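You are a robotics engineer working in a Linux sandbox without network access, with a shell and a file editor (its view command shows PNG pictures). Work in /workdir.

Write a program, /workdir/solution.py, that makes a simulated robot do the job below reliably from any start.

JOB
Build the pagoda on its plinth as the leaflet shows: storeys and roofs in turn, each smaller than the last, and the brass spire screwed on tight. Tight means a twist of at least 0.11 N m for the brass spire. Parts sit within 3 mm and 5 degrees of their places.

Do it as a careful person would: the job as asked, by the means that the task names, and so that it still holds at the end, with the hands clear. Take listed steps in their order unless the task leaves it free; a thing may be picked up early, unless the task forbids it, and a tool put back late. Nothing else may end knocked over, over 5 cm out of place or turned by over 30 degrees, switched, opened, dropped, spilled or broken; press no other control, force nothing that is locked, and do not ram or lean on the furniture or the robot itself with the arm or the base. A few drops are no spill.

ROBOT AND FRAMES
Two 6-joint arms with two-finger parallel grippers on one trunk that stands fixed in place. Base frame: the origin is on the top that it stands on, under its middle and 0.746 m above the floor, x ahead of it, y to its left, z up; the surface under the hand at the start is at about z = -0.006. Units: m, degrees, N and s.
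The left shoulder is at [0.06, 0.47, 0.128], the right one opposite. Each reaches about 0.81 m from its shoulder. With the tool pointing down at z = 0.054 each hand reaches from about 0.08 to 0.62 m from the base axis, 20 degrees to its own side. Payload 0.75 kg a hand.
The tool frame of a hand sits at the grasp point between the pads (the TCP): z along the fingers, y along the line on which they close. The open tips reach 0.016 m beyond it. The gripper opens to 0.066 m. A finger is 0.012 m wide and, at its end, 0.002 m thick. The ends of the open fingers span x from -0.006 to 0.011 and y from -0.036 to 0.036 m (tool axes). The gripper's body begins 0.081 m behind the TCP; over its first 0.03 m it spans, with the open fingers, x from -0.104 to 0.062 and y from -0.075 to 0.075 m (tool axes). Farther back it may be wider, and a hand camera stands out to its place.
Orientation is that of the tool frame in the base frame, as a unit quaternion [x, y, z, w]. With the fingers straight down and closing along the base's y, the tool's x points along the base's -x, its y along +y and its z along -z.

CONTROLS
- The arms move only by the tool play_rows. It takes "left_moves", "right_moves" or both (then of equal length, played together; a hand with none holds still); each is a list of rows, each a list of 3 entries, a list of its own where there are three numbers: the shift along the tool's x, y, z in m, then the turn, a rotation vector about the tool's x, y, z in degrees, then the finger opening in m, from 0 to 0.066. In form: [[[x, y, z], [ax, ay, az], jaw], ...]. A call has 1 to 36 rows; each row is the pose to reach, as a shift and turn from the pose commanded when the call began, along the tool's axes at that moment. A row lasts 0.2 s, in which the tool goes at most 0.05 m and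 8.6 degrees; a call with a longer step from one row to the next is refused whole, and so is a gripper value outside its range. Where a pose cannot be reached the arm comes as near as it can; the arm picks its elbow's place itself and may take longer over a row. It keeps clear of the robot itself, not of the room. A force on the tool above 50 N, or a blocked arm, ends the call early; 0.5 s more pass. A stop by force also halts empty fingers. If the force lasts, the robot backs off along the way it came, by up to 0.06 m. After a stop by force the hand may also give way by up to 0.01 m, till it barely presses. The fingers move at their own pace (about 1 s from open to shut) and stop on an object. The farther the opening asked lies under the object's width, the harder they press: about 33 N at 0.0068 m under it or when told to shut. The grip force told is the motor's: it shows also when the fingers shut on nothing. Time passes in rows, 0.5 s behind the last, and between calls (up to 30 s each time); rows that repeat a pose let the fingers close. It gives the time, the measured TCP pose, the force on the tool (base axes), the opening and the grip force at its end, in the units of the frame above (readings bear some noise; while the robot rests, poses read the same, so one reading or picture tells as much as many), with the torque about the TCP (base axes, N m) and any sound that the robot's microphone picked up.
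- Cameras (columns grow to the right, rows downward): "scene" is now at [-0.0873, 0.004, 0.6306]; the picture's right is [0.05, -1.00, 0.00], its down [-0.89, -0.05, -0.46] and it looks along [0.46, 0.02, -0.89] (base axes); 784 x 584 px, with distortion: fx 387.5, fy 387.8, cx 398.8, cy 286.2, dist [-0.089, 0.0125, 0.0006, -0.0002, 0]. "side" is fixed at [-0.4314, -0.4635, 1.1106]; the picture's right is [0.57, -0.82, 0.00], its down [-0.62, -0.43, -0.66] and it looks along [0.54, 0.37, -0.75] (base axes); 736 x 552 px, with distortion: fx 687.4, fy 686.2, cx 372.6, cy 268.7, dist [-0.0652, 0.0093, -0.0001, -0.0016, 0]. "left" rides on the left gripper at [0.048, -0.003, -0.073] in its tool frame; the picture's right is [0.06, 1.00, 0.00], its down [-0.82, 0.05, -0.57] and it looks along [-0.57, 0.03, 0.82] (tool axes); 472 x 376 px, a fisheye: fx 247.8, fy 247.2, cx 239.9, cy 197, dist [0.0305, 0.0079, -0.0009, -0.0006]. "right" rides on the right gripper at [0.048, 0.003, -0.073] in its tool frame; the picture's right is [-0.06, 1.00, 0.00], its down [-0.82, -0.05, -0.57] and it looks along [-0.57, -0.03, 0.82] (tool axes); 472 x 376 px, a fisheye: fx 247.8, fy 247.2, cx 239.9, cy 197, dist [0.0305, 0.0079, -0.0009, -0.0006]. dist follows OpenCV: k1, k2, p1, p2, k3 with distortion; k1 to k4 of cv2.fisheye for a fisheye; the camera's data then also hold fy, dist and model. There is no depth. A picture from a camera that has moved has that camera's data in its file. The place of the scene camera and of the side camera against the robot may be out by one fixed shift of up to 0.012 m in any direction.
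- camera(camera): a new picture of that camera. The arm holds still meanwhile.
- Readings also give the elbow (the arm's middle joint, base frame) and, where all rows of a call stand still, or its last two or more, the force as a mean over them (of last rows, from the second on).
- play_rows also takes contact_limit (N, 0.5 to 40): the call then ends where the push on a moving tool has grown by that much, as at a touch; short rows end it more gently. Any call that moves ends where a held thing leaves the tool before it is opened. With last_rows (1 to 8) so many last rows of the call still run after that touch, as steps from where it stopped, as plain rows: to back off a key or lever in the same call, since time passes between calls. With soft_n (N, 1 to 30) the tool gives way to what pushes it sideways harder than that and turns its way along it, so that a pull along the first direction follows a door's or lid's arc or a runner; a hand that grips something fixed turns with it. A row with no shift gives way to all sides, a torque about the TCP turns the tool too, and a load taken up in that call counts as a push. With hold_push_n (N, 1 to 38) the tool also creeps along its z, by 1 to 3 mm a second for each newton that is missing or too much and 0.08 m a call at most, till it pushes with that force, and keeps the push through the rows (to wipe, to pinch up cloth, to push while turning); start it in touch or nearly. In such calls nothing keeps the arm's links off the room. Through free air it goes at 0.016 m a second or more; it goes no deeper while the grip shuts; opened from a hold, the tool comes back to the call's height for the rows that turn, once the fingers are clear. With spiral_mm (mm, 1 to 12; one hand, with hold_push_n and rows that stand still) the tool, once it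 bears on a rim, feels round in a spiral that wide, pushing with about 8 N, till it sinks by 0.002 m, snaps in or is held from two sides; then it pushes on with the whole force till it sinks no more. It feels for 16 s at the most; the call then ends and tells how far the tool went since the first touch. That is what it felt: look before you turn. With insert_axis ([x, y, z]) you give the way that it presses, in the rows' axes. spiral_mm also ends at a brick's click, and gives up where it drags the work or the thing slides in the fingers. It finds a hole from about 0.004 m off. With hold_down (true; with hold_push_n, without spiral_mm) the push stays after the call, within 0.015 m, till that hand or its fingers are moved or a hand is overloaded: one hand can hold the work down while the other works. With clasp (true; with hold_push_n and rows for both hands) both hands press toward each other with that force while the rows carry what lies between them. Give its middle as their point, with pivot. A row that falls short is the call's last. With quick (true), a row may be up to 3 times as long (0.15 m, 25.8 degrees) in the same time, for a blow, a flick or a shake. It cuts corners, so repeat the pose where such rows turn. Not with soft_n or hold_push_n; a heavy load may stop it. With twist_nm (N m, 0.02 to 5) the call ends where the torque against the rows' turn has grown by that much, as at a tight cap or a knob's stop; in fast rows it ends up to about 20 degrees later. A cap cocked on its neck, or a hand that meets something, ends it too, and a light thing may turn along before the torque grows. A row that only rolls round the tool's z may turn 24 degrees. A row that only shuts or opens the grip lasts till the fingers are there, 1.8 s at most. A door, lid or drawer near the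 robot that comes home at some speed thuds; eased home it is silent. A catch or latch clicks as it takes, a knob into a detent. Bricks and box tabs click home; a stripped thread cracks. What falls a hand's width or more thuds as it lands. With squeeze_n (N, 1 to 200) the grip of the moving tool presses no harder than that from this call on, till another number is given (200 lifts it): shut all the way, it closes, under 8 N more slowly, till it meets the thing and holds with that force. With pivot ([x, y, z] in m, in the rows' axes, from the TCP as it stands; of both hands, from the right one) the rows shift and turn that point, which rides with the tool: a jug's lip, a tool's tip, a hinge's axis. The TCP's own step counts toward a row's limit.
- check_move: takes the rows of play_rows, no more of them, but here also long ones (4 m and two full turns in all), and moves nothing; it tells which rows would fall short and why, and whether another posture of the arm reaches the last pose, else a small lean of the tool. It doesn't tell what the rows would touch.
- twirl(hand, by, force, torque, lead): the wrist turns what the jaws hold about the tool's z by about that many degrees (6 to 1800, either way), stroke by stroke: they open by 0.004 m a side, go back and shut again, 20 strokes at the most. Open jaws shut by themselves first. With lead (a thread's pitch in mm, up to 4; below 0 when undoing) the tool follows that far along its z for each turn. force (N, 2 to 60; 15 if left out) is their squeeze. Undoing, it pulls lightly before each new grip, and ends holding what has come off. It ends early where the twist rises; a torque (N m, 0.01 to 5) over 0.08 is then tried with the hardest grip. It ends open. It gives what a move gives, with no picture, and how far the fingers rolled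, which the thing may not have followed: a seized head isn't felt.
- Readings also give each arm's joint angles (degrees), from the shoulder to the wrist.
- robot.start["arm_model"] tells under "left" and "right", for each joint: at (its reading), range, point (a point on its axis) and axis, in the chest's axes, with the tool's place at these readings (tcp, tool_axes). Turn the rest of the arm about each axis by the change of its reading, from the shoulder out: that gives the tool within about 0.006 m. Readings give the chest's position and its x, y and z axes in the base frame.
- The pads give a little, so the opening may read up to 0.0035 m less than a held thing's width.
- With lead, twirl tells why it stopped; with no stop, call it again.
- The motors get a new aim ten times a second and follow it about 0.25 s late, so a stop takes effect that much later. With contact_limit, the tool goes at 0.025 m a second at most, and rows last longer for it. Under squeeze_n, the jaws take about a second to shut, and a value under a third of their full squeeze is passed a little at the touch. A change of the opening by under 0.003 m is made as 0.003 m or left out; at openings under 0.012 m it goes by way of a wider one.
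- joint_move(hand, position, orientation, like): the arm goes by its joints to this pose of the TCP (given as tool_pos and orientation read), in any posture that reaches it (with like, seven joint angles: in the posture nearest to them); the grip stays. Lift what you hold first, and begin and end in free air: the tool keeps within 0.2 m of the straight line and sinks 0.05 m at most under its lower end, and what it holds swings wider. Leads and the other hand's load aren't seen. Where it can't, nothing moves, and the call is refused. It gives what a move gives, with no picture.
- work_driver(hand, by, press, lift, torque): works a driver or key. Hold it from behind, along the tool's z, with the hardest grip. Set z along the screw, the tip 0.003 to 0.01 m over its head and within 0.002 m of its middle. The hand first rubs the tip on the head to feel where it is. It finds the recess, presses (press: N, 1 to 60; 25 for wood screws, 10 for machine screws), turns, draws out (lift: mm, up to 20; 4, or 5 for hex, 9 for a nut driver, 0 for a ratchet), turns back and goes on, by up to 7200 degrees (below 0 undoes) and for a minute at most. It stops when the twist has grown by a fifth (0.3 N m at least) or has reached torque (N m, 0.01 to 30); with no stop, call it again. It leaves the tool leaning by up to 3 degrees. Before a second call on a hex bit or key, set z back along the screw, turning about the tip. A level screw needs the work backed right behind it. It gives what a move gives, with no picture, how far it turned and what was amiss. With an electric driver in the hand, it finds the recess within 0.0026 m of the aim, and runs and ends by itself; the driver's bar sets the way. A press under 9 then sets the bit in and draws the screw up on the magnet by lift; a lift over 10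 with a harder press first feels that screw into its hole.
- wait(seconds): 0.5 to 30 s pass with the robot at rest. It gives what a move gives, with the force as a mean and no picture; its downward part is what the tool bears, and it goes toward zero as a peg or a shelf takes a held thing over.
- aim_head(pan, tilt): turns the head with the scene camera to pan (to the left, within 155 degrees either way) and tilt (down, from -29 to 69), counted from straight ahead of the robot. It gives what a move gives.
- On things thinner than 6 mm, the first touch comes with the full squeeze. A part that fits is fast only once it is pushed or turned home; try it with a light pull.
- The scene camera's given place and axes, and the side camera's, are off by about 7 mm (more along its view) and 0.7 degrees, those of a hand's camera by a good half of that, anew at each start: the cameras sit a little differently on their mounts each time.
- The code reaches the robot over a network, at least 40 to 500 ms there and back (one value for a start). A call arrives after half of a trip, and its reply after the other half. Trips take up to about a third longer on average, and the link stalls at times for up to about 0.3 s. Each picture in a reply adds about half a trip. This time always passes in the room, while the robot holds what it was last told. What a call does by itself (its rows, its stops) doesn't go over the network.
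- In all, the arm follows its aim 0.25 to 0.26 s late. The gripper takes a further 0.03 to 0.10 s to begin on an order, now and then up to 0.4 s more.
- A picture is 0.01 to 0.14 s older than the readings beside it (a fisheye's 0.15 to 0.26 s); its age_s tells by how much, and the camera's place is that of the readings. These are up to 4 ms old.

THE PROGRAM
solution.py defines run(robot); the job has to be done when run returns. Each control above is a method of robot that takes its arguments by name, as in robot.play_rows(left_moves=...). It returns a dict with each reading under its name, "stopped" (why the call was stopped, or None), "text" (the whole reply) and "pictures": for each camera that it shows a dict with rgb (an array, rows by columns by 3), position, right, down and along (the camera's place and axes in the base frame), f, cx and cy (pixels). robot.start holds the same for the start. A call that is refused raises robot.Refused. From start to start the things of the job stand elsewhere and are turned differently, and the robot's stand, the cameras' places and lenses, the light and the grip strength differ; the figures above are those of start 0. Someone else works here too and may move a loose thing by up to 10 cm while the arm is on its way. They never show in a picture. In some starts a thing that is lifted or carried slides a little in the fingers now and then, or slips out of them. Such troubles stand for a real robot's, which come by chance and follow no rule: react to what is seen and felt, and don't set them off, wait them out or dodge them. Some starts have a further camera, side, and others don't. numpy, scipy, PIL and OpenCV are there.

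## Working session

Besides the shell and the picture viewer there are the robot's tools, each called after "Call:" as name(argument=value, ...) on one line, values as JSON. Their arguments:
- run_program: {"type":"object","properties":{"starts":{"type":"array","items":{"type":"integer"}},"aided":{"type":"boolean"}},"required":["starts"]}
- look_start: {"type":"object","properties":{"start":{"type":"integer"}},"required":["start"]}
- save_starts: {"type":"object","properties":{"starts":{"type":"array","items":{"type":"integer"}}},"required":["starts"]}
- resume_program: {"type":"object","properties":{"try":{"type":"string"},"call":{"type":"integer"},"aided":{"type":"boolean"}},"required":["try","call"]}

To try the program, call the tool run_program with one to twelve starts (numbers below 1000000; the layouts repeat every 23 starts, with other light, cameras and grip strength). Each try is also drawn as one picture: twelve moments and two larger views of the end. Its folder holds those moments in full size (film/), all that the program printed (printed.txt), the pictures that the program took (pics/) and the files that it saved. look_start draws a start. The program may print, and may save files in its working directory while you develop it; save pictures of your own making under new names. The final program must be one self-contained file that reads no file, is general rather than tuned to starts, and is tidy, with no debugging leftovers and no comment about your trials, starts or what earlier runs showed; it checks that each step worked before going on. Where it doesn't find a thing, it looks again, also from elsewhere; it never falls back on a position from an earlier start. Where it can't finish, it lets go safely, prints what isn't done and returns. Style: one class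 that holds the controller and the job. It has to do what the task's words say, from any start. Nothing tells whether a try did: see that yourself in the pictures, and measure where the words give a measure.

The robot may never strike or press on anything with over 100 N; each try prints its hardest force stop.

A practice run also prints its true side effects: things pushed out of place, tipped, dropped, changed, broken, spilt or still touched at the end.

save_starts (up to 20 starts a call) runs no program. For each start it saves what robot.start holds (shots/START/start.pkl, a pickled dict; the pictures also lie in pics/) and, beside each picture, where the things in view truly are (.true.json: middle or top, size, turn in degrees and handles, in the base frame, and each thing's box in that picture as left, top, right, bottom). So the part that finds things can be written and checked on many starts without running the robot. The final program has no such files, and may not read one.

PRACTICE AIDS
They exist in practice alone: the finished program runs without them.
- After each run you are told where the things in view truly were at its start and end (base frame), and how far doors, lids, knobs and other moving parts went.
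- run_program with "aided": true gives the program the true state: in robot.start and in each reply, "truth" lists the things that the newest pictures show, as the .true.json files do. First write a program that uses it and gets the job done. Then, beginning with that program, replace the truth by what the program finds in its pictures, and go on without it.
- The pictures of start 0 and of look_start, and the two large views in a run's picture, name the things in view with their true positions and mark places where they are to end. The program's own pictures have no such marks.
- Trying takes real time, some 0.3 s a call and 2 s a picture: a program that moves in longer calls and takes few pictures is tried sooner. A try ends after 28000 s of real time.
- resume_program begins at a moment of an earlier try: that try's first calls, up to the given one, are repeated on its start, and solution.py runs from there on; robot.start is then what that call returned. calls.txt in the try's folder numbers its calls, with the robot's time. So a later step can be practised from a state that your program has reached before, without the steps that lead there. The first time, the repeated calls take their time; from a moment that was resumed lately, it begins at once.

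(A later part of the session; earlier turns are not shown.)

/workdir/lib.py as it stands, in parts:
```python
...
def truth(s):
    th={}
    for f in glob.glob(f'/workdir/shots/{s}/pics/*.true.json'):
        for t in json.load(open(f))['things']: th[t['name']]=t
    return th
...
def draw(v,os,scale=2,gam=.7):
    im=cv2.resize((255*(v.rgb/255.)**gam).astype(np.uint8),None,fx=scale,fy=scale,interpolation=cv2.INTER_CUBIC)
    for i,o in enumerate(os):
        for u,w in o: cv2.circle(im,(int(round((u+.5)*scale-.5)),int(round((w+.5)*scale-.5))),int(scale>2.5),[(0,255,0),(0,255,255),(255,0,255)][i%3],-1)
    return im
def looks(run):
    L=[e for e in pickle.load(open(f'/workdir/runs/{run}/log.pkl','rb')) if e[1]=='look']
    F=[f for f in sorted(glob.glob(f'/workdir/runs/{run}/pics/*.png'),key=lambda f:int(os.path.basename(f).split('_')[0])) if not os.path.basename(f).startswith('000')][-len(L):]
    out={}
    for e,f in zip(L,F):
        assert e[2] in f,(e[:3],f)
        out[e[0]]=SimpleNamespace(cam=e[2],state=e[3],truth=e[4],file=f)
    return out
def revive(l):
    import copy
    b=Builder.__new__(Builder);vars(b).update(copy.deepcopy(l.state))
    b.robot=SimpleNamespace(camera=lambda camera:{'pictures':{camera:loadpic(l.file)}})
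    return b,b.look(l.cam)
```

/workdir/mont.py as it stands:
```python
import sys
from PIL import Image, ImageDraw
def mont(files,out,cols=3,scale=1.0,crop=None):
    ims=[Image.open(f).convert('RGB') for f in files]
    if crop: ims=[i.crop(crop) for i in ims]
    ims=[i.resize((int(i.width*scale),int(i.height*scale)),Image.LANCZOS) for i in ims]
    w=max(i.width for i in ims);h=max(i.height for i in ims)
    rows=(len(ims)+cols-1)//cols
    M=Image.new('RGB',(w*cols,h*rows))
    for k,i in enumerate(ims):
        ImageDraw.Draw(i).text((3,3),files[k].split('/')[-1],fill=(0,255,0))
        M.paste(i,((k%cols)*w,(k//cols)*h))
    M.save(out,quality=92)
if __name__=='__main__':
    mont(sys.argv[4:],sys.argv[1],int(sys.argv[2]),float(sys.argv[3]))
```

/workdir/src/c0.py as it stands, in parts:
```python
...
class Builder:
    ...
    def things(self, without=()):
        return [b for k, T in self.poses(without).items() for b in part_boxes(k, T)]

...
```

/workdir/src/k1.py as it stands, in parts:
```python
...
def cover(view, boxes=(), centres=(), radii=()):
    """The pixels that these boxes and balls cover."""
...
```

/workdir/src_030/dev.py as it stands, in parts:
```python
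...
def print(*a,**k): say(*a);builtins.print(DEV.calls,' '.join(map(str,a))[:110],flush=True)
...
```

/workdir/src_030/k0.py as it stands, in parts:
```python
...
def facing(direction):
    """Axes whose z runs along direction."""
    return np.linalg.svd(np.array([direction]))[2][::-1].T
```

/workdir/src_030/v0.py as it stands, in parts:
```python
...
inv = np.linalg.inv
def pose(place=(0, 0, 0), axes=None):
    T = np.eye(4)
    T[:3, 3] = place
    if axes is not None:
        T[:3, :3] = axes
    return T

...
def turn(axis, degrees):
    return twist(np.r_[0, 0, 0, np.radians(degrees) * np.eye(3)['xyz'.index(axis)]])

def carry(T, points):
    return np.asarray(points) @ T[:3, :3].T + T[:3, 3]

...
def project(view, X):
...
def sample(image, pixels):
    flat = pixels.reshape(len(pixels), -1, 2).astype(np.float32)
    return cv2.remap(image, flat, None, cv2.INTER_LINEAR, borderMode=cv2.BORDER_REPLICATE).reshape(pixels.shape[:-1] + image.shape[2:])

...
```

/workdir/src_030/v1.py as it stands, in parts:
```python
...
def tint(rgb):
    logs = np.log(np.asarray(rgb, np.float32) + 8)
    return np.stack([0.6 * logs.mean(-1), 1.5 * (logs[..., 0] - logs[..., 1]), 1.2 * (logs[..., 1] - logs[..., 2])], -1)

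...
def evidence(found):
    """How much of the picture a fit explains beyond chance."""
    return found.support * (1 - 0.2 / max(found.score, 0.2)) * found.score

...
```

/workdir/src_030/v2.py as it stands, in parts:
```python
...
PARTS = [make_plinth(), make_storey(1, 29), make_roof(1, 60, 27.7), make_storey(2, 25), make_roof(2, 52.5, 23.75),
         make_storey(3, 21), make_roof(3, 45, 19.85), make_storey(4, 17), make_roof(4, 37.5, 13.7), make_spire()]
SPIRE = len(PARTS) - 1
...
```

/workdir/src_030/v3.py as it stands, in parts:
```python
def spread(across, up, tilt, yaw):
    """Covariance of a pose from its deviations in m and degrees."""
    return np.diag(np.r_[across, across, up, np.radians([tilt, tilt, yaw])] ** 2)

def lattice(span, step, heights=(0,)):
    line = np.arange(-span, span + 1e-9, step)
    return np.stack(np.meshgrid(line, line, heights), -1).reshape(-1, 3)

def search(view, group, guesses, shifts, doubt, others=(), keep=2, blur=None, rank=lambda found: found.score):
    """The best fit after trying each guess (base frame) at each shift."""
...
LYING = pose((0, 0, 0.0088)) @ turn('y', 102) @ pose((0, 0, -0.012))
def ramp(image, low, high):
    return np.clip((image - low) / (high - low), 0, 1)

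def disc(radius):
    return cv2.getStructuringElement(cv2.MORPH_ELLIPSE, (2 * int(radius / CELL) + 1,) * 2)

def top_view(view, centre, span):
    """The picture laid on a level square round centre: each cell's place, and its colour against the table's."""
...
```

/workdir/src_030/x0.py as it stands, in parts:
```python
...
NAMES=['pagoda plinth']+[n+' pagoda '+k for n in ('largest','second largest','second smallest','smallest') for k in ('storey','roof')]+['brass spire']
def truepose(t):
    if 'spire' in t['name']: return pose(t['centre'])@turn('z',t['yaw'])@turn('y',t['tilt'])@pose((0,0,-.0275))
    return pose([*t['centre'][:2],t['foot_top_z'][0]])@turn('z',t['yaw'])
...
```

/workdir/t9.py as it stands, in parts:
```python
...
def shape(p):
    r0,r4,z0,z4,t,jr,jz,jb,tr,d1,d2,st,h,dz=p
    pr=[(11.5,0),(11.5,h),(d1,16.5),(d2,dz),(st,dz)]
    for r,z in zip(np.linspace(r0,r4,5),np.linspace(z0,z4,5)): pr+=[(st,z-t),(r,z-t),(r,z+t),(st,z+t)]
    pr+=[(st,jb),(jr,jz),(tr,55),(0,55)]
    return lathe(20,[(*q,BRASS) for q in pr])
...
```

```bash
cd /workdir && cat src/v3.py src/dev.py src/x0.py lib.py ed.py; cat t33.py
```

```text
def spread(across, up, tilt, yaw):
    """Covariance of a pose from its deviations in m and degrees."""
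    return np.diag(np.r_[across, across, up, np.radians([tilt, tilt, yaw])] ** 2)

def lattice(span, step, heights=(0,)):
    line = np.arange(-span, span + 1e-9, step)
    return np.stack(np.meshgrid(line, line, heights), -1).reshape(-1, 3)

def search(view, group, guesses, shifts, doubt, others=(), keep=2, blur=None, rank=lambda found: found.score):
    """The best fit after trying each guess (base frame) at each shift."""
    back = inv(view.pose)
    step = np.diff(np.unique(shifts[:, 0])).min(initial=1) * view.focal[0] / np.linalg.norm((back @ guesses[0])[:3, 3])
    blur = blur or float(np.clip(0.5 * step, 1, 3))
    slopes = np.stack(np.gradient(cv2.GaussianBlur(tint(view.smooth), (0, 0), blur), axis=(1, 0)), -1) * 2.5 * blur
    slopes[view.hidden] = 0
    slopes = np.pad(slopes, ((1, 1), (1, 1), (0, 0), (0, 0)))
    ranked = []
    for guess in guesses:
        rim = outline(view, group, back @ guess, others, spacing=5)
        if rim is not None:
            pixels = project(view, carry(back @ guess, rim.points) + (shifts @ back[:3, :3].T)[:, None])
            u, v = np.clip(np.round(pixels) + 1, 0, view.size + 1).astype(int).transpose(2, 0, 1)
            wanted = (rim.change[:, :, None] * rim.across[:, None]).astype(np.float32)
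            match = np.maximum(np.einsum('snck,nck->sn', slopes[v, u], wanted), 0) ** 2
            scores = (match / (match + 0.05)) @ rim.weight / rim.weight.sum()
            ranked.append((scores.max(), back @ pose(shifts[scores.argmax()]) @ guess))
    ranked.sort(key=lambda entry: -entry[0])
    reaches = (7, 4, 3, 2) if blur > 1.5 else (4, 2, 2)
    fits = [fit(view, group, T, doubt, others, reaches=reaches) for _, T in ranked[:keep]]
    return max(fits, key=rank, default=missed(back @ guesses[0], doubt))

CELL = 0.0025
LYING = pose((0, 0, 0.0088)) @ turn('y', 102) @ pose((0, 0, -0.012))

def ramp(image, low, high):
    return np.clip((image - low) / (high - low), 0, 1)

def disc(radius):
    return cv2.getStructuringElement(cv2.MORPH_ELLIPSE, (2 * int(radius / CELL) + 1,) * 2)

def top_view(view, centre, span):
    """The picture laid on a level square round centre: each cell's place, and its colour against the table's."""
    line = np.arange(-span, span, CELL)
    places = np.stack(np.broadcast_arrays(centre[0] + line[:, None], centre[1] + line, centre[2]), -1)
    X = carry(inv(view.pose), places)
    pixels = project(view, X)
    seen = inside(view, pixels) & (X[..., 2] > 0.02) & (sample((view.hidden | view.known).astype(np.float32), pixels) < 0.5)
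    tints = tint(sample(view.smooth, pixels))
    warm = seen & (tints[..., 1:].sum(-1) > 0.3)
    table = np.median(tints[warm], 0) if warm.any() else TINTS[TABLE]
    light, red, yellow = (tints - table).transpose(2, 0, 1)
    dark, grey = ramp(-light, 0.08, 0.25), ramp(-(red + yellow) / table[1:].sum(), 0.3, 0.6)
    like = {RED: ramp(red, 0.25, 0.6), SLATE: grey * dark, STONE: grey * (1 - 0.7 * dark), BRASS: ramp(yellow, 0.1, 0.5) * ramp(-red, -0.6, -0.35)}
    return SimpleNamespace(places=places, seen=seen, light=light, red=red, dark=dark, grey=grey, like=like)

def coloured(view, k, T):
    """Whether the picture has a storey's or roof's colour where its pose (in the camera's frame) puts it."""
    middle = carry(view.pose @ T, (0, 0, 0.012))
    top = top_view(view, middle, 0.2)
    return top.like[PARTS[k].stuff][np.linalg.norm(top.places - middle, axis=-1) < PARTS[k].half].mean() > 0.15

def spots(view, stuff, centre, span, count):
    """Poses on the table where the colours suggest a part of this material, likeliest first."""
    height, size = {RED: (0.022, 0.012), SLATE: (0.008, 0.027), STONE: (0.02, 0.04), BRASS: (0.009, 0.01)}[stuff]
    top = top_view(view, centre + (0, 0, height), span)
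    body = cv2.morphologyEx((top.like[stuff] * top.seen).astype(np.float32), cv2.MORPH_CLOSE, disc(min(0.7 * size, 0.02)))
    likely = cv2.GaussianBlur(body, (0, 0), size / CELL) - 0.6 * cv2.GaussianBlur(body, (0, 0), 2.5 * size / CELL)
    peaks = np.argwhere((likely == cv2.dilate(likely, disc(0.025))) & (likely > 0.06))
    found = []
    for i, j in peaks[np.argsort(-likely[tuple(peaks.T)])][:count]:
        place, yaw = top.places[i, j] - (0, 0, height), 0
        if stuff == BRASS:
            away = top.places[..., :2] - place[:2]
            far = np.linalg.norm(away, axis=-1)
            tail = (away * (body * (far > 0.016) * (far < 0.045))[..., None]).sum((0, 1))
            yaw = np.degrees(np.arctan2(tail[1], tail[0]))
        found.append(pose(place) @ turn('z', yaw))
    return found

def find_parts(view, wanted, centre, span):
    """Fits (in the camera's frame) of those wanted parts that stand on the table round centre."""
    found, near = {}, view.fisheye
    shifts = lattice(0.018, 0.003, (-0.012, 0, 0.012)) if near else lattice(0.012, 0.003)
    for stuff in {PARTS[k].stuff for k in wanted}:
        kin = [k for k, part in enumerate(PARTS) if part.stuff == stuff]
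        for spot in spots(view, stuff, np.array(centre), span, 3 if near or stuff == BRASS else len(kin) + 4):
            if stuff == BRASS and not near:
                if not any(np.linalg.norm((view.pose @ f.pose - spot)[:2, 3]) < 0.04 for f in found.values()):
                    found.setdefault(SPIRE, missed(inv(view.pose) @ spot @ LYING, None))
                continue
            if stuff == BRASS:
                guesses, doubt = [spot @ turn('z', a) @ LYING for a in range(-30, 31, 10)] + [spot], spread(0.006, 0.006, 4, 4)
            else:
                guesses, doubt = [spot @ turn('z', a) for a in range(0, 90, 10)], spread(0.01, 0.01, 4 if near else 1, 6)
            fits = {k: search(view, [(PARTS[k].shape, np.eye(4))], guesses, shifts, doubt) for k in kin}
            k = max(fits, key=lambda k: fits[k].score)
            if k in wanted and fits[k].score > (found[k].score if k in found else PARTS[k].sure) and fits[k].support > 30:
                found[k] = fits[k]
    return found

def find_tumbled(view, k, middle, others):
    """The best fit of a storey or roof that may lie on any face, or lean on something, round about middle."""
    turns = [(a, tilt, b) for tilt in (12, 30) for a in range(0, 360, 45) for b in range(0, 90, 13)]
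    turns += [(a, tilt, 0) for tilt in (65, 90, 115, 156) for a in range(0, 360, 12)] + [(a, 180, 0) for a in range(0, 90, 13)]
    guesses = [pose(middle) @ turn('z', a) @ turn('y', tilt) @ turn('z', b) @ pose((0, 0, -0.015)) for a, tilt, b in turns]
    shifts = lattice(0.028, 0.004, (-0.018, 0, 0.018) if view.fisheye else (0,)) @ facing(middle - view.pose[:3, 3]).T
    return search(view, [(PARTS[k].shape, np.eye(4))], guesses, shifts, spread(0.01, 0.01, 8, 8), others, 12, 3 if view.fisheye else 1.6, evidence)

def find_leaflet(view, table):
    """The leaning leaflet as a box, by the line where its paper meets the table."""
    top = top_view(view, (0.55, 0, table), 0.55)
    paper = np.where(top.seen, top.grey * (1 - 0.5 * top.dark), 0.4).astype(np.float32)
    x, y = np.meshgrid(*[np.arange(-0.3, 0.301, CELL)] * 2, indexing='ij')
    best = (0.35, None)
    for yaw in range(-36, 37, 2):
        back, side = carry(turn('z', -yaw), np.stack([x, y, 0 * x], -1)).transpose(2, 0, 1)[:2]
        strip = (np.abs(back) < 0.02) & (np.abs(side) < 0.205)
        ends = (back > 0) & (back < 0.04) & (np.abs(side) > 0.23) & (np.abs(side) < 0.28)
        kernel = np.sign(back) * strip / (strip.sum() / 2) - 0.6 * ends / ends.sum()
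        score = cv2.filter2D(paper, -1, kernel.astype(np.float32))[:, 70:-70]
        if score.max() > best[0]:
            best = (score.max(), pose(top.places[:, 70:-70][np.unravel_index(score.argmax(), score.shape)]) @ turn('z', yaw))
    return None if best[1] is None else box(best[1] @ turn('y', 18) @ pose((0.03, 0, 0.135)), 0.03, 0.215, 0.145)

import time, traceback, os
from PIL import Image
DEV=SimpleNamespace(calls=0,views=[],truth={},n=0,b=None,log=[])
class Counting:
    def __init__(s,r): s.r=r;s.start=r.start;s.Refused=r.Refused
    def __getattr__(s,name):
        def call(**kw):
            r=getattr(s.r,name)(**kw);DEV.calls+=1
            for t in r.get('truth') or (): DEV.truth[t['name']]=t
            if 'time' in r: DEV.t=r['time']
            if name!='camera':
                DEV.log.append((DEV.calls,name,kw,{k:v for k,v in r.items() if k not in('pictures','truth')}))
                if r['stopped'] or 'sound' in r: say('   !',name,(r['stopped'] or '')[:70],r.get('sound'))
            return r
        return call
def flush():
    for v in DEV.views:
        sc=2 if v.fisheye else 1.5
        im=cv2.resize((255*(v.rgb/255.)**.7).astype(np.uint8),None,fx=sc,fy=sc,interpolation=cv2.INTER_CUBIC)
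        e=cv2.resize(v.hidden.astype(np.uint8),im.shape[1::-1]);im[(e>0)&(cv2.erode(e,np.ones((3,3)))==0)]=(0,0,255)
        for i,(o,s) in enumerate(v.marks):
            for u,w in o: cv2.circle(im,(int(round((u+.5)*sc-.5)),int(round((w+.5)*sc-.5))),1,[(0,255,0),(0,255,255),(255,0,255)][i%3],-1)
        cv2.putText(im,v.tag+' '+' '.join('%.2f'%s for o,s in v.marks[:5]),(5,20),0,.7,(255,255,0),2)
        Image.fromarray(im).save('v%s.jpg'%v.tag,quality=85)
    DEV.views=[]
DEV.depth=0
def marking(fn):
    def g(view,*a,**k):
        DEV.depth+=1
        try: f=fn(view,*a,**k)
        finally: DEV.depth-=1
        if DEV.depth==0 and hasattr(view,'marks'):
            for x in (f.values() if isinstance(f,dict) else [f]):
                if x.rim is not None: view.marks.append((project(view,carry(x.pose,x.rim.points)),x.score))
        return f
    return g
fit,search,find_parts=marking(fit),marking(search),marking(find_parts)
def wrap(name,after=None,before=None):
    fn=getattr(Builder,name,None)
    if fn is None: return
    def g(s,*a,**k):
        if before: before(s,*a,**k)
        r=fn(s,*a,**k)
        if after: after(s,r,*a,**k)
        return r
    setattr(Builder,name,g)
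def a_look(s,v,cam):
    flush();v.marks=[];v.tag='%03d%s'%(DEV.calls,cam[0]);DEV.views.append(v)
    DEV.log.append((DEV.calls,'look',cam,snapshot(s),dict(DEV.truth)))
def snapshot(s):
    import copy
    return copy.deepcopy({k:v for k,v in vars(s).items() if k not in('robot','floor','reply')})
import builtins
def say(*a):
    with open('log.txt','a') as f: builtins.print(DEV.calls,*a,file=f)
def print(*a,**k): say(*a);builtins.print(DEV.calls,' '.join(map(str,a))[:110],flush=True)
def tru(k): return truepose(DEV.truth[NAMES[k]]) if NAMES[k] in DEV.truth else None
def rel(k):
    if tru(k) is None or tru(k-1) is None: return ''
    return 'true %s tilt %s'%(show(quartered(inv(tru(k-1)@pose((0,0,PARTS[k-1].rise)))@tru(k),I4))[[0,1,2,5]].round(1),DEV.truth[NAMES[k]]['tilt']) if k<9 else 'true %s yaw %s tilt %s roof %s %s plinth %s'%(((np.array(DEV.truth[NAMES[9]]['centre'])-tru(8)[:3,3]-(0,0,.0555))*1e3).round(),DEV.truth[NAMES[9]]['yaw'],DEV.truth[NAMES[9]]['tilt'],DEV.truth[NAMES[8]]['yaw'],DEV.truth[NAMES[8]]['tilt'],DEV.truth[NAMES[0]]['yaw'])
def scores(): return ' '.join('%.2f'%m[1] for m in DEV.views[-1].marks) if DEV.views else ''
wrap('look',a_look)
wrap('survey',lambda s,r,n:say('survey',sorted(s.places),(s.places[0][:3,3]*1e3).round(),DEV.truth.get(NAMES[0],{}).get('centre'),DEV.truth.get(NAMES[0],{}).get('yaw')))
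wrap('locate',lambda s,r,h,k,first,*a:say(' locate',h,k,'moved %.1f'%(r*1e3),scores(),'trim',np.degrees(s.trim[h]).round(1) if first else ''))
wrap('check_hold',lambda s,r,h:VERBOSE and say(' hold',scores(),show(turn('y',180)@quartered(s.held[h].pose,turn('y',180))).round(1),'gap',s.gap[h]))
wrap('sight',lambda s,r,h,v,g,guess,*a,**k:say(' tower',h,'%.2f'%r.score,show(inv(guess)@v.pose@r.pose).round(1),np.degrees(s.trim[h]).round(1)) if g[0][0] is PARTS[0].shape else 0)
wrap('offset',lambda s,r,h,*a,**k:say(' offset',scores(),show(quartered(r,I4)).round(1),rel(s.held[h].k),s.reply[h+'_wrist_force']))
wrap('pick',before=lambda s,g:say('pick',g.hand,g.k,g.yaw,g.pitch,'%.2f'%g.ease,np.degrees(solve(g.hand,s.places[g.k]@g.hold)).round(),'at',s.places[g.k][:3,3],s.places[g.k][2,:3],'t',DEV.t))
wrap('find_fallen',lambda s,r,v,k,*a:say('fallen',k,r,' '.join('%.2f'%m[1] for m in v.marks[-5:])))
wrap('caught',lambda s,r,*a:say('caught',r))
wrap('put_down',before=lambda s,h,spot,*a,**k:say('put',h,spot[:3,3]))
wrap('spire_offset',lambda s,r,h,*a,**k:say(' spire',scores(),(r[:3,3]*1e3).round(1),np.degrees(r[:2,2]).round(1),rel(9),s.reply[h+'_wrist_force'],s.reply[h+'_moment']))
wrap('stance',lambda s,r,*a:say('stance',a,r))
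def yaws(): return [round((DEV.truth[NAMES[k]]['yaw']-DEV.truth[NAMES[0]]['yaw']+45)%90-45) for k in range(1,9) if NAMES[k] in DEV.truth]
wrap('see_top',lambda s,r,h,*a:say(' top',scores(),'h %.1f'%(r*1e3),(s.seat[:3,3]*1e3).round(1),'%.1f'%heading(s.seat),rel(9),'t',DEV.t))
wrap('swivel',lambda s,r,h,yaw,push,*a,**k:say('  swivel %.1f'%s.clasp.yaw,push,((carry(s.tool(h),(0,0,.0105))-carry(s.clasp.axis@spire_grip(0,s.clasp.pitch),(0,0,.0105)))*1e3).round(1),'M %.2f'%(-np.array(s.reply[h+'_moment'])@s.tool(h)[:3,2]),s.reply[h+'_wrist_force'],s.gap[h]) if VERBOSE or abs(s.reply[h+'_moment'][2])>.13 else 0)
wrap('inspect',lambda s,r:say('inspect %.2f'%r,(s.tops[-1]-s.tops[0])[:2]*1e3,(tru(8)-tru(0))[:2,3]*1e3 if tru(8) is not None else '',scores(),np.array([heading(T) for T in s.stack[1:9]]).round(1),yaws(),rel(9)))
wrap('lower',lambda s,r,h,*a,**k:say(' lower',r,s.reply[h+'_wrist_force']))
wrap('place',lambda s,r,*a:say(' placed',rel(len(s.stack)-1)))
wrap('approach',lambda s,r,h,goal,point=(0,0,.016),*a,**k:say('  approach',((carry(s.tool(h),point)-carry(goal,point))*1e3).round(1)) if VERBOSE else 0)
wrap('shift',lambda s,r,h,step,**k:say('  shift %.1f of %.1f'%(r*1e3,np.linalg.norm(step)*1e3)) if VERBOSE else 0)
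def checkpoint(s,*a,**k):
    pickle.dump(({k:v for k,v in vars(s).items() if k!='robot'},DEV.calls),open('state%d.pkl'%DEV.calls,'wb'))
for n in ('add','crown','mount_spire','screw','straighten','inspect'): wrap(n,before=checkpoint)
def run(robot):
    for t in robot.start.get('truth') or (): DEV.truth[t['name']]=t
    DEV.t=0
    b=Builder(Counting(robot))
    try:
        if RESUME:
            st,DEV.calls=pickle.load(open(RESUME,'rb'));vars(b).update(st);Builder.calibrate=lambda s:None
        MAIN(b)
    except SystemExit: checkpoint(b)
    except Exception: traceback.print_exc(file=__import__('sys').stdout)
    finally:
        flush();pickle.dump(DEV.log,open('log.pkl','wb'));say('end',DEV.t)
VERBOSE=False;RESUME=None;MAIN=lambda b:b.build()

import pickle
np.set_printoptions(suppress=True,linewidth=200,precision=2)
NAMES=['pagoda plinth']+[n+' pagoda '+k for n in ('largest','second largest','second smallest','smallest') for k in ('storey','roof')]+['brass spire']
def truepose(t):
    if 'spire' in t['name']: return pose(t['centre'])@turn('z',t['yaw'])@turn('y',t['tilt'])@pose((0,0,-.0275))
    return pose([*t['centre'][:2],t['foot_top_z'][0]])@turn('z',t['yaw'])
def toolof(r,h): return pose(r[h+'_tool_pos'],Rotation.from_quat(r[h+'_orientation']).as_matrix())
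def show(T):
    x=untwist(T); return np.r_[x[:3]*1e3,np.degrees(x[3:])]
I4=np.eye(4)
import os
os.environ['OPENBLAS_NUM_THREADS']='1'
for _f in ['v0','v1','v2','v3','k0','k1','CLASS','x0']:
    exec(compile(''.join(open(f).read() for f in sorted(__import__('glob').glob('/workdir/src/'+('c?' if _f=='CLASS' else _f)+'.py'))),_f,'exec'))
import glob,json,sys,time
from PIL import Image
def truth(s):
    th={}
    for f in glob.glob(f'/workdir/shots/{s}/pics/*.true.json'):
        for t in json.load(open(f))['things']: th[t['name']]=t
    return th
def startof(s): return pickle.load(open(f'/workdir/shots/{s}/start.pkl','rb'))
def loadpic(path):
    d=json.load(open(path.replace('.png','.json')));d['rgb']=np.array(Image.open(path).convert('RGB'));return d
def draw(v,os,scale=2,gam=.7):
    im=cv2.resize((255*(v.rgb/255.)**gam).astype(np.uint8),None,fx=scale,fy=scale,interpolation=cv2.INTER_CUBIC)
    for i,o in enumerate(os):
        for u,w in o: cv2.circle(im,(int(round((u+.5)*scale-.5)),int(round((w+.5)*scale-.5))),int(scale>2.5),[(0,255,0),(0,255,255),(255,0,255)][i%3],-1)
    return im
def looks(run):
    L=[e for e in pickle.load(open(f'/workdir/runs/{run}/log.pkl','rb')) if e[1]=='look']
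    F=[f for f in sorted(glob.glob(f'/workdir/runs/{run}/pics/*.png'),key=lambda f:int(os.path.basename(f).split('_')[0])) if not os.path.basename(f).startswith('000')][-len(L):]
    out={}
    for e,f in zip(L,F):
        assert e[2] in f,(e[:3],f)
        out[e[0]]=SimpleNamespace(cam=e[2],state=e[3],truth=e[4],file=f)
    return out
def revive(l):
    import copy
    b=Builder.__new__(Builder);vars(b).update(copy.deepcopy(l.state))
    b.robot=SimpleNamespace(camera=lambda camera:{'pictures':{camera:loadpic(l.file)}})
    return b,b.look(l.cam)
def sub(f,a,b,n=1):
    f='/workdir/src/'+f+'.py';s=open(f).read();assert a in s,(f,a);open(f,'w').write(s.replace(a,b,n))
def between(f,a,b,new):
    f='/workdir/src/'+f+'.py';s=open(f).read();i=s.index(a);j=s.index(b,i+1) if b else len(s);open(f,'w').write(s[:i]+new+s[j:])
from lib import *
run=sys.argv[1];a,b=int(sys.argv[2]),int(sys.argv[3]);ks=eval(sys.argv[4])
for e in pickle.load(open(f'/workdir/runs/{run}/log.pkl','rb')):
    if e[1]=='look' and a<=e[0]<=b:
        print(e[0],e[2],[(e[4][NAMES[k]]['centre'],e[4][NAMES[k]]['yaw'],e[4][NAMES[k]]['tilt']) for k in ks])
```

```bash
cd /workdir && grep -n "" runs/036_start173/log.txt | sed -n '/^[0-9]*:3[12][0-9] /,$p' | head -70 | cut -c1-170; python3 mont.py /tmp/m.jpg 3 0.6 runs/036_start173/v327*.jpg runs/036_start173/v331*.jpg runs/036_start173/v335*.jpg; ls runs/036_start173/v3* | head -30
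```

```text
89:310  offset 0.67 0.62 [ 0.1 -0.2 16.4 -0.2 -0.2  0.2] true [ 0.9 -0.4 15.   1. ] tilt 1 [1.3, 3.5, 0.5]
90:318  lower None [1.6, 0.8, 3.6]
91:319  offset 0.71 0.62 [-0.6 -0.2  0.6  0.4 -0.7  0.5] true [-0.5  1.3 -1.   1. ] tilt 2 [1.6, 0.8, 3.6]
92:322  placed true [0.4 0.9 0.  1. ] tilt 0
93:325 survey [0, 9] [203. -16.  -5.] [0.202, -0.017, 0.014] -65.0
94:325 stance ('right', 0.035) (np.float64(72.47408534143258), 5, 90)
95:325 pick right 9 0 68 0.93 [30. 33. 91. 24. 82. 38.] at [ 0.34 -0.2   0.01] [-0.98  0.   -0.21] t 568.1
96:327 Trouble: the spire is not where it was
97:329 survey [0, 9] [203. -16.  -5.] [0.202, -0.017, 0.014] -65.0
98:329 stance ('right', 0.035) (np.float64(72.47566427871652), 5, 90)
99:329 pick right 9 0 68 0.91 [ 25.  18. 119.  48.  48.  66.] at [ 0.35 -0.19  0.01] [-0.98 -0.   -0.21] t 575.9
100:331 Trouble: the spire rests another way
101:333 survey [0, 9] [203. -16.  -5.] [0.202, -0.017, 0.014] -65.0
102:333 stance ('right', 0.035) (np.float64(72.48334959352071), 5, 90)
103:333 pick right 9 12 78 0.88 [ 31.  12. 125.  40.  33.  70.] at [ 0.35 -0.19  0.01] [-0.98  0.   -0.21] t 585.5
104:335 Trouble: the spire is not where it was
105:343 fallen 9 False 0.63 0.67
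106:343 fallen 9 False 
107:343 fallen 9 False 
108:343 fallen 9 False 
109:346 survey [0, 9] [203. -16.  -5.] [0.202, -0.017, 0.014] -65.0
110:346 stance ('right', 0.035) (np.float64(72.47337697741219), 5, 90)
111:346 pick right 9 48 5 1.00 [ 44.  16. 115.   0.  44.  -1.] at [ 0.34 -0.2  -0.01] [0. 0. 1.] t 607.8
112:348 Trouble: the spire is not where it was
113:351 survey [0, 9] [203. -16.  -5.] [0.202, -0.017, 0.014] -65.0
114:351 stance ('right', 0.035) (np.float64(72.50010765554883), 5, 90)
115:351 pick right 9 348 68 0.86 [ 25.  27. 102.  36.  69.  70.] at [ 0.35 -0.19  0.01] [-0.98 -0.   -0.21] t 616.1
116:353 Trouble: the spire rests another way
117:355 survey [0, 9] [203. -16.  -5.] [0.202, -0.017, 0.014] -65.0
118:355 stance ('right', 0.035) (np.float64(72.48305146769633), 5, 90)
119:355 pick right 9 144 5 0.99 [ 44.  18. 110.   3.  48. -28.] at [ 0.34 -0.18 -0.01] [0. 0. 1.] t 625.2
120:357 Trouble: the spire is not where it was
121:359 survey [0, 9] [203. -16.  -5.] [0.202, -0.017, 0.014] -65.0
122:359 stance ('right', 0.035) (np.float64(72.48274170632278), 5, 90)
123:359 pick right 9 24 68 0.40 [ 27.  11. 135.  84.  29.  21.] at [ 0.35 -0.19  0.01] [-0.98  0.   -0.21] t 633.2
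124:361 Trouble: the spire is not where it was
125:369 fallen 9 False 0.63 0.66
126:369 fallen 9 False 
127:369 fallen 9 False 
128:369 fallen 9 False 
129:372 survey [0, 9] [203. -16.  -5.] [0.202, -0.017, 0.014] -65.0
130:372 stance ('right', 0.035) (np.float64(72.48854511659837), 5, 90)
131:372 pick right 9 0 5 0.99 [ 45.  18. 113.  -3.  45.  26.] at [ 0.34 -0.2  -0.02] [0. 0. 1.] t 656.8
132:374 Trouble: the spire is not where it was
133:377 survey [0, 9] [203. -16.  -5.] [0.202, -0.017, 0.014] -65.0
134:377 stance ('right', 0.035) (np.float64(72.4951243686609), 5, 90)
135:377 pick right 9 12 68 0.86 [ 24.  18. 119.  50.  49.  43.] at [ 0.35 -0.2   0.01] [-0.98 -0.   -0.21] t 665.0
136:379 Trouble: the spire is not where it was
137:387 fallen 9 False 0.63 0.67
138:387 fallen 9 False 
139:387 fallen 9 False 
140:387 fallen 9 False 
141:390 survey [0, 9] [203. -16.  -5.] [0.202, -0.017, 0.014] -65.0
142:390 stance ('right', 0.035) (np.float64(72.48825851855148), 5, 90)
143:390 pick right 9 348 5 0.98 [ 46.  14. 115.  -5.  48.  50.] at [ 0.33 -0.21 -0.  ] [0. 0. 1.] t 687.3
144:392 Trouble: the spire is not where it was
145:395 survey [0, 9] [203. -16.  -5.] [0.202, -0.017, 0.014] -65.0
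146:395 stance ('right', 0.035) (np.float64(72.49230317239599), 5, 90)
147:395 pick right 9 0 78 0.95 [ 29.  19. 112.  31.  52.  73.] at [ 0.35 -0.19  0.01] [-0.98  0.   -0.21] t 695.6
148:397 Trouble: the spire is not where it was
149:405 fallen 9 False 0.61 0.66
150:405 fallen 9 False 
151:405 fallen 9 False 
152:405 fallen 9 False 
153:408 survey [0, 9] [203. -16.  -5.] [0.202, -0.017, 0.014] -65.0
154:408 stance ('right', 0.035) (np.float64(72.4832225859675), 5, 90)
155:408 pick right 9 72 5 0.97 [ 42.  16. 114.   5.  47. -50.] at [ 0.33 -0.2  -0.01] [0. 0. 1.] t 717.4
156:410 Trouble: the spire is not where it was
157:413 survey [0, 9] [203. -16.  -5.] [0.202, -0.017, 0.014] -65.0
158:413 stance ('right', 0.035) (np.float64(72.48855945460879), 5, 90)
runs/036_start173/v301l.jpg
runs/036_start173/v302r.jpg
runs/036_start173/v303l.jpg
runs/036_start173/v307l.jpg
runs/036_start173/v310l.jpg
runs/036_start173/v319l.jpg
runs/036_start173/v322l.jpg
runs/036_start173/v325s.jpg
runs/036_start173/v327r.jpg
runs/036_start173/v329s.jpg
runs/036_start173/v331r.jpg
runs/036_start173/v333s.jpg
runs/036_start173/v335r.jpg
runs/036_start173/v337s.jpg
runs/036_start173/v339s.jpg
runs/036_start173/v341s.jpg
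runs/036_start173/v343s.jpg
runs/036_start173/v345r.jpg
runs/036_start173/v348r.jpg
runs/036_start173/v351s.jpg
runs/036_start173/v353r.jpg
runs/036_start173/v355s.jpg
runs/036_start173/v357r.jpg
runs/036_start173/v359s.jpg
runs/036_start173/v361r.jpg
runs/036_start173/v363s.jpg
runs/036_start173/v365s.jpg
runs/036_start173/v367s.jpg
runs/036_start173/v369s.jpg
runs/036_start173/v371r.jpg
```

View /tmp/m.jpg

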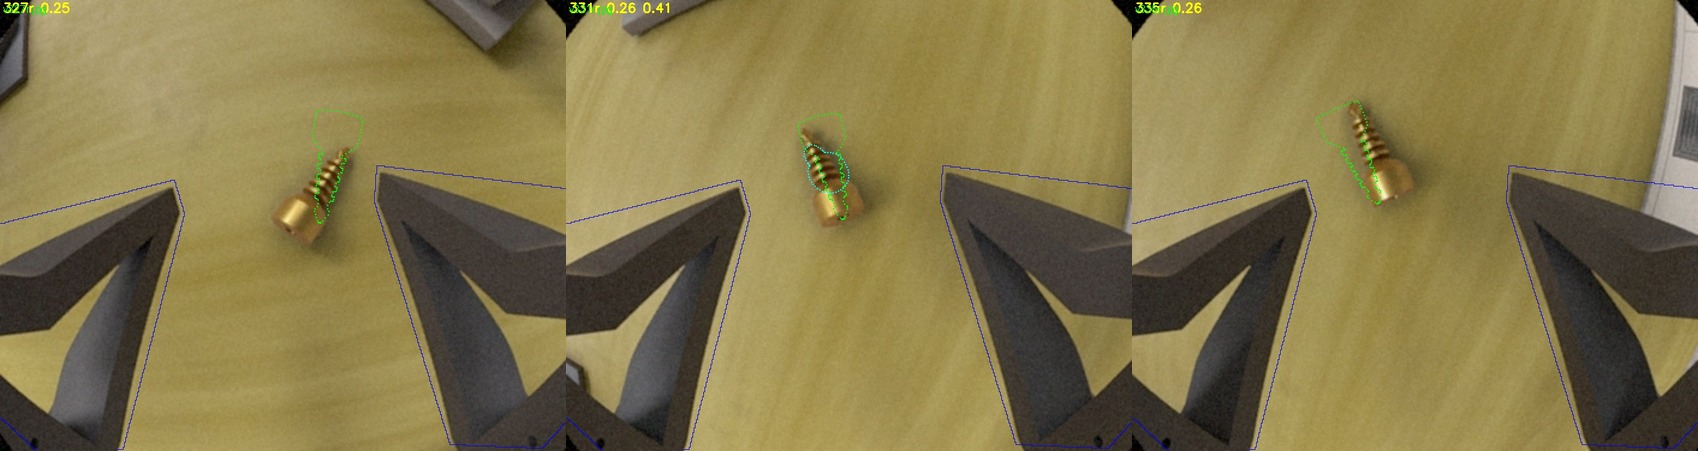

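```bash
cd /workdir && cp -r src src_036 && cat > t40.py <<'E'
from lib import *
def find_spire(view, middle, span):
    guesses = [pose(middle) @ turn('z', a) @ pose((-0.008, 0, 0)) @ LYING for a in range(0, 360, 12)] + [pose(middle)]
    shifts = lattice(span, 0.003, (-0.012, 0, 0.012)) @ facing(middle - view.pose[:3, 3]).T
    return search(view, [(PARTS[SPIRE].shape, np.eye(4))], guesses, shifts, spread(0.006, 0.006, 4, 4), keep=5, blur=2, rank=evidence)
L=looks('036_start173');ims=[]
for c in (327,331,335,345,348,353,357,361,371):
    b,v=revive(L[c]);g=b.places.get(9,b.fallen.get(9))
    t=time.time();f=find_spire(v,np.r_[carry(g,(0,0,.02))[:2],b.table],0.036)
    T=v.pose@f.pose
    print(c,'%.2f %.0f %.1f'%(f.score,f.support,evidence(f)),carry(T,(0,0,.0275))*1e3,T[:3,2],L[c].truth[NAMES[9]]['centre'],'%.1fs'%(time.time()-t))
    ims.append(draw(v,[project(v,carry(f.pose,f.rim.points))],3)[150:750,400:1000])
Image.fromarray(np.vstack([np.hstack(ims[i:i+3]) for i in (0,3,6)])).resize((1200,1200)).save('/tmp/m.jpg')
E
python3 t40.py
```

```text
327 0.54 204 69.2 [ 337.59 -186.18   -7.28] [-0.56  0.83  0.08] [0.34, -0.188, 0.001] 0.5s
331 0.53 165 53.7 [ 338.39 -184.73   -0.28] [-0.57  0.81 -0.09] [0.34, -0.188, 0.001] 0.5s
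335 0.53 192 62.9 [ 339.46 -184.05   -3.95] [-0.59  0.81  0.06] [0.34, -0.188, 0.001] 0.5s
345 0.59 189 73.3 [ 341.7  -185.83   -5.19] [-0.62  0.78 -0.05] [0.34, -0.188, 0.001] 0.4s
348 0.50 179 53.2 [ 343.77 -184.01   -3.25] [-0.67  0.74  0.02] [0.34, -0.188, 0.001] 0.4s
353 0.52 152 49.4 [ 337.92 -185.98    0.79] [-0.56  0.82 -0.13] [0.34, -0.188, 0.001] 0.5s
357 0.53 201 66.4 [ 341.86 -184.15   -5.21] [-0.63  0.77  0.04] [0.34, -0.188, 0.001] 0.4s
361 0.61 218 90.3 [ 341.06 -180.32   -5.76] [-0.63  0.77  0.07] [0.34, -0.188, 0.001] 0.4s
371 0.61 195 80.1 [ 341.45 -185.57   -3.65] [-0.62  0.78 -0.03] [0.34, -0.188, 0.001] 0.4s
```

View /tmp/m.jpg

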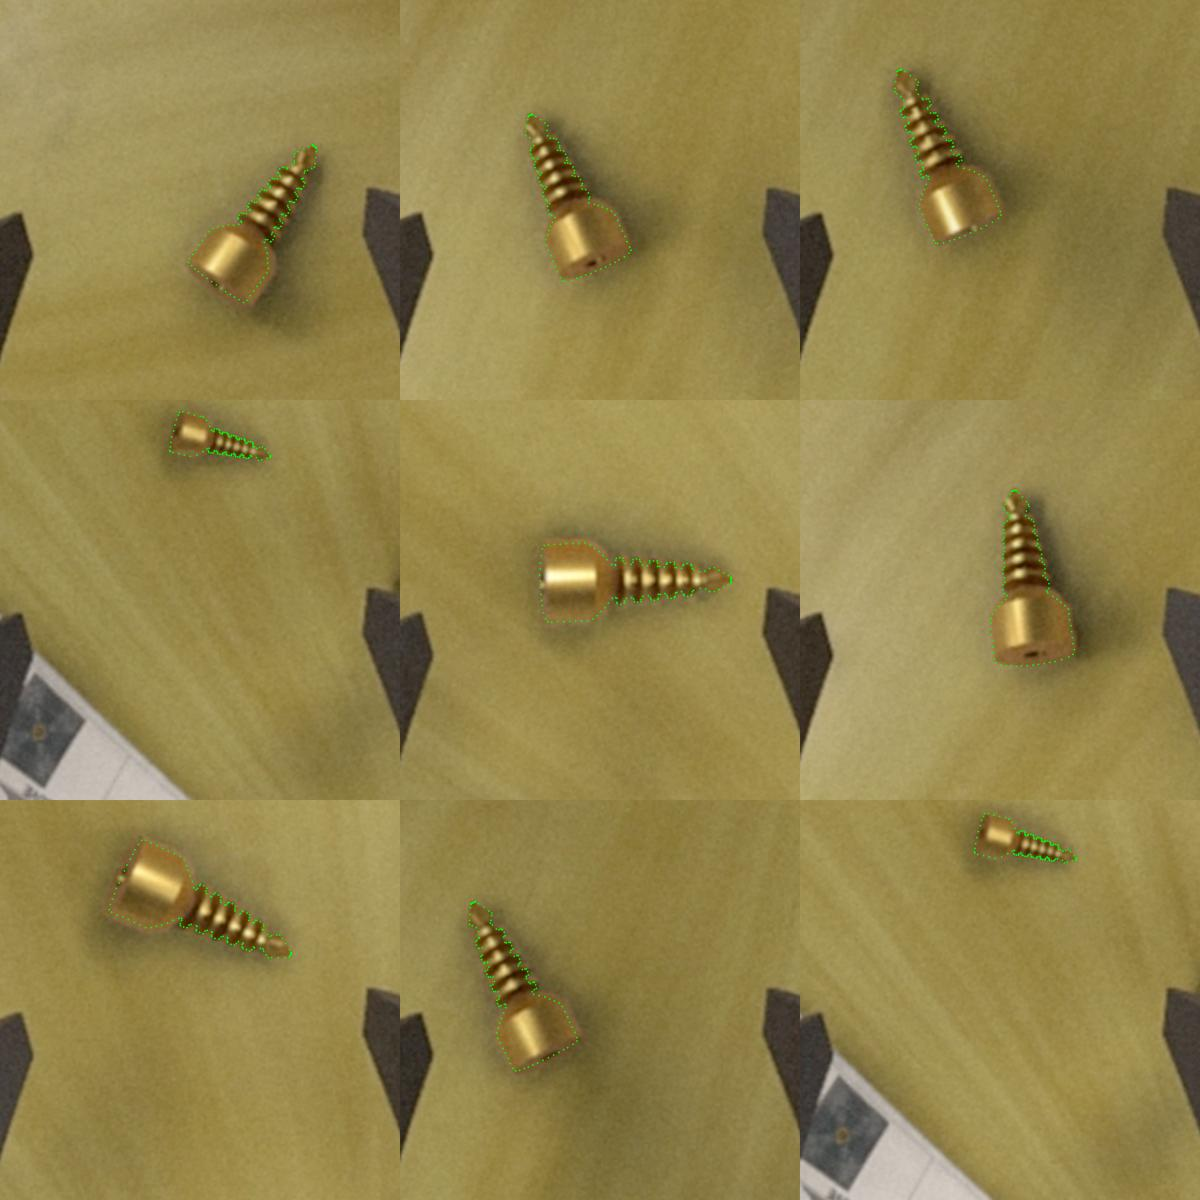

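```bash
cd /workdir && ls runs | tail -130 | tr '\n' ' ' ; ls shots | wc -l; nproc; cat > t41.py <<'E'
from lib import *
from multiprocessing import Pool
import re
def forms(light,red,yellow):
    dark=ramp(-light,.08,.25)
    return [ramp(yellow, 0.1, 0.5) * ramp(-red, -0.6, -0.35),
            ramp(yellow+red, 0.15, 0.6) * ramp(-red, -0.75, -0.5),
            ramp(yellow+red, 0.15, 0.6) * ramp(yellow-red, -0.9, -0.5),
            ramp(0.7*yellow+red-0.5*light, 0.2, 0.6) * ramp(yellow-red, -0.9, -0.5),
            ]
def job(run):
    try: L=looks(run)
    except Exception as e: return []
    txt=open(f'runs/{run}/log.txt').read();out=[]
    m=re.search(r'^(\d+) pick \w+ 9',txt,re.M)
    if not m: return []
    c=int(m.group(1))
    first=[k for k in L if L[k].cam=='scene'][1]
    cs=[first,max(k for k in L if k<=c and L[k].cam=='scene'),min(k for k in L if k>c)]
    for i,c in enumerate(cs):
        b,v=revive(L[c]);tr=L[c].truth.get(NAMES[9])
        if tr is None: continue
        p=carry(truepose(tr),(0,0,.0275))
        if i==1: v.known|=cover(v,b.things([9]))
        centre,span=((0.25,0,b.table+.009),.62) if i<2 else (np.r_[p[:2],b.table+.009],.16)
        top=top_view(v,centre,span)
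        tints=tint(sample(v.smooth,project(v,carry(inv(v.pose),top.places))))
        warm=top.seen&(tints[...,1:].sum(-1)>.3);table=np.median(tints[warm],0)
        near=np.linalg.norm(top.places[...,:2]-p[:2],axis=-1)
        row=[]
        for like in forms(*(tints-table).transpose(2,0,1)):
            body = cv2.morphologyEx((like * top.seen).astype(np.float32), cv2.MORPH_CLOSE, disc(.007))
            likely = cv2.GaussianBlur(body, (0, 0), 4) - 0.6 * cv2.GaussianBlur(body, (0, 0), 10)
            row+=[likely[near<.035].max(),likely[near>.05].max()]
        out.append((i,run,table,np.array(row)))
    return out
runs=[r for r in sorted(os.listdir('runs')) if r[:3]>='024' and os.path.exists(f'runs/{r}/log.pkl')]
with Pool(4) as P: R=sum(P.map(job,runs),[])
for i in range(3):
    S=[r for r in R if r[0]==i];A=np.array([r[3] for r in S]);print('kind',i,len(S))
    for f in range(A.shape[1]//2): print('  form',f,'true min/p10/med',np.percentile(A[:,2*f],[0,10,50]),'false max/p90/med',np.percentile(A[:,2*f+1],[100,90,50]),'wrong',(A[:,2*f]<A[:,2*f+1]).sum())
    for r in sorted(S,key=lambda r:r[3][0]-r[3][1])[:4]: print('   ',*r[1:])
E
python3 t41.py
```

```text
027_start1 027_start15 027_start2 027_start21 027_start22 027_start3 027_start4 027_start5 027_start6 027_start7 027_start8 027_start9 028_start1 028_start10 028_start11 028_start12 028_start13 028_start14 028_start16 028_start17 028_start18 028_start19 028_start20 028_start21 029_start17 030_start100 030_start101 030_start107 030_start112 030_start114 030_start92 030_start94 030_start95 030_start96 030_start97 030_start98 030_start99 031_start99 032_start99 033_start99 034_start99 035_start139 035_start145 035_start148 035_start149 035_start150 035_start151 035_start152 035_start154 035_start155 035_start156 035_start157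 035_start159 036_start161 036_start162 036_start163 036_start164 036_start165 036_start166 036_start167 036_start170 036_start173 036_start180 036_start182 036_start183 037_start180 038_start180 23
2multiprocessing.pool.RemoteTraceback: 
"""
Traceback (most recent call last):
  File "/workdir/t41.py", line 14, in job
    txt=open(f'runs/{run}/log.txt').read();out=[]
        ~~~~^^^^^^^^^^^^^^^^^^^^^^^
FileNotFoundError: [Errno 2] No such file or directory: 'runs/027_start1/log.txt'
"""

The above exception was the direct cause of the following exception:

Traceback (most recent call last):
  File "/workdir/t41.py", line 38, in <module>
    with Pool(4) as P: R=sum(P.map(job,runs),[])
                             ~~~~~^^^^^^^^^^
FileNotFoundError: [Errno 2] No such file or directory: 'runs/027_start1/log.txt'
```

```bash
cd /workdir && sed -i "s#os.path.exists(f'runs/{r}/log.pkl')#os.path.exists(f'runs/{r}/log.txt')#; s/Pool(4)/Pool(2)/" t41.py && python3 t41.py; df -h /workdir | tail -1
```

```text
kind 0 47
  form 0 true min/p10/med [0.33 0.47 0.53] false max/p90/med [0.23 0.14 0.06] wrong 0
  form 1 true min/p10/med [0.45 0.48 0.52] false max/p90/med [0.55 0.5  0.31] wrong 2
  form 2 true min/p10/med [0.45 0.48 0.52] false max/p90/med [0.65 0.62 0.38] wrong 11
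  form 3 true min/p10/med [0.43 0.49 0.53] false max/p90/med [0.67 0.64 0.44] wrong 16
    036_start173 [2.63 0.35 0.83] [0.33 0.17 0.47 0.14 0.47 0.15 0.49 0.1 ]
    035_start139 [2.82 0.06 0.67] [0.34 0.03 0.49 0.27 0.49 0.3  0.49 0.37]
    036_start180 [2.79 0.49 0.28] [0.57 0.23 0.56 0.54 0.56 0.64 0.55 0.65]
    030_start98 [2.79 0.22 0.79] [0.44 0.09 0.48 0.17 0.48 0.24 0.5  0.27]
kind 1 47
  form 0 true min/p10/med [0.32 0.47 0.52] false max/p90/med [0.15 0.06 0.  ] wrong 0
  form 1 true min/p10/med [0.44 0.49 0.53] false max/p90/med [0.13 0.04 0.  ] wrong 0
  form 2 true min/p10/med [0.44 0.49 0.53] false max/p90/med [0.13 0.04 0.  ] wrong 0
  form 3 true min/p10/med [0.42 0.5  0.53] false max/p90/med [0.12 0.08 0.03] wrong 0
    036_start173 [2.63 0.35 0.84] [0.32 0.15 0.46 0.13 0.46 0.13 0.49 0.03]
    035_start139 [2.82 0.06 0.67] [0.33 0.02 0.49 0.01 0.49 0.01 0.5  0.01]
    030_start98 [2.79 0.22 0.79] [0.45 0.1  0.5  0.06 0.5  0.06 0.52 0.02]
    028_start10 [2.72 0.19 0.86] [0.5  0.11 0.51 0.06 0.51 0.06 0.51 0.02]
kind 2 47
  form 0 true min/p10/med [0.16 0.43 0.48] false max/p90/med [0.15 0.08 0.  ] wrong 0
  form 1 true min/p10/med [0.4  0.47 0.49] false max/p90/med [0.23 0.12 0.  ] wrong 0
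  form 2 true min/p10/med [0.4  0.47 0.49] false max/p90/med [0.23 0.12 0.  ] wrong 0
  form 3 true min/p10/med [0.42 0.47 0.51] false max/p90/med [0.57 0.27 0.06] wrong 0
    036_start173 [2.76 0.2  0.84] [0.16 0.15 0.4  0.13 0.4  0.13 0.47 0.34]
    030_start98 [2.91 0.32 0.5 ] [0.3  0.09 0.48 0.07 0.48 0.07 0.52 0.02]
    035_start139 [2.89 0.06 0.68] [0.35 0.05 0.5  0.06 0.5  0.06 0.52 0.24]
    036_start167 [2.88 0.1  0.46] [0.48 0.15 0.53 0.11 0.52 0.11 0.55 0.04]
/dev/vda        252G   18G   64G  22% /
```

```bash
cd /workdir && python3 - <<'E'
s=open('t41.py').read()
i=s.index("            ramp(yellow+red, 0.15, 0.6) * ramp(yellow-red");j=s.index("            ]")
s=s[:i]+"""            ramp(yellow+red, 0.15, 0.6) * ramp(-red, -0.65, -0.4),
            ramp(yellow+red, 0.15, 0.6) * ramp(-red, -0.75, -0.5)*ramp(yellow,-.1,.15),
            ramp(yellow+.6*red, 0.12, 0.55) * ramp(-red, -0.7, -0.45),
"""+s[j:]
open('t41.py','w').write(s)
E
python3 t41.py | grep -v start
```

```text
kind 0 47
  form 0 true min/p10/med [0.33 0.47 0.53] false max/p90/med [0.23 0.14 0.06] wrong 0
  form 1 true min/p10/med [0.45 0.48 0.52] false max/p90/med [0.55 0.5  0.31] wrong 2
  form 2 true min/p10/med [0.45 0.48 0.52] false max/p90/med [0.5  0.37 0.23] wrong 0
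  form 3 true min/p10/med [0.45 0.48 0.52] false max/p90/med [0.54 0.44 0.22] wrong 1
  form 4 true min/p10/med [0.45 0.48 0.53] false max/p90/med [0.47 0.35 0.2 ] wrong 0
kind 1 47
  form 0 true min/p10/med [0.32 0.47 0.52] false max/p90/med [0.15 0.06 0.  ] wrong 0
  form 1 true min/p10/med [0.44 0.49 0.53] false max/p90/med [0.13 0.04 0.  ] wrong 0
  form 2 true min/p10/med [0.44 0.49 0.53] false max/p90/med [0.13 0.04 0.  ] wrong 0
  form 3 true min/p10/med [0.44 0.49 0.53] false max/p90/med [0.13 0.04 0.  ] wrong 0
  form 4 true min/p10/med [0.44 0.49 0.53] false max/p90/med [0.16 0.06 0.  ] wrong 0
kind 2 47
  form 0 true min/p10/med [0.16 0.43 0.48] false max/p90/med [0.15 0.08 0.  ] wrong 0
  form 1 true min/p10/med [0.4  0.47 0.49] false max/p90/med [0.23 0.12 0.  ] wrong 0
  form 2 true min/p10/med [0.38 0.47 0.49] false max/p90/med [0.23 0.12 0.  ] wrong 0
  form 3 true min/p10/med [0.39 0.47 0.49] false max/p90/med [0.23 0.08 0.  ] wrong 0
  form 4 true min/p10/med [0.33 0.46 0.49] false max/p90/med [0.21 0.11 0.01] wrong 0
```

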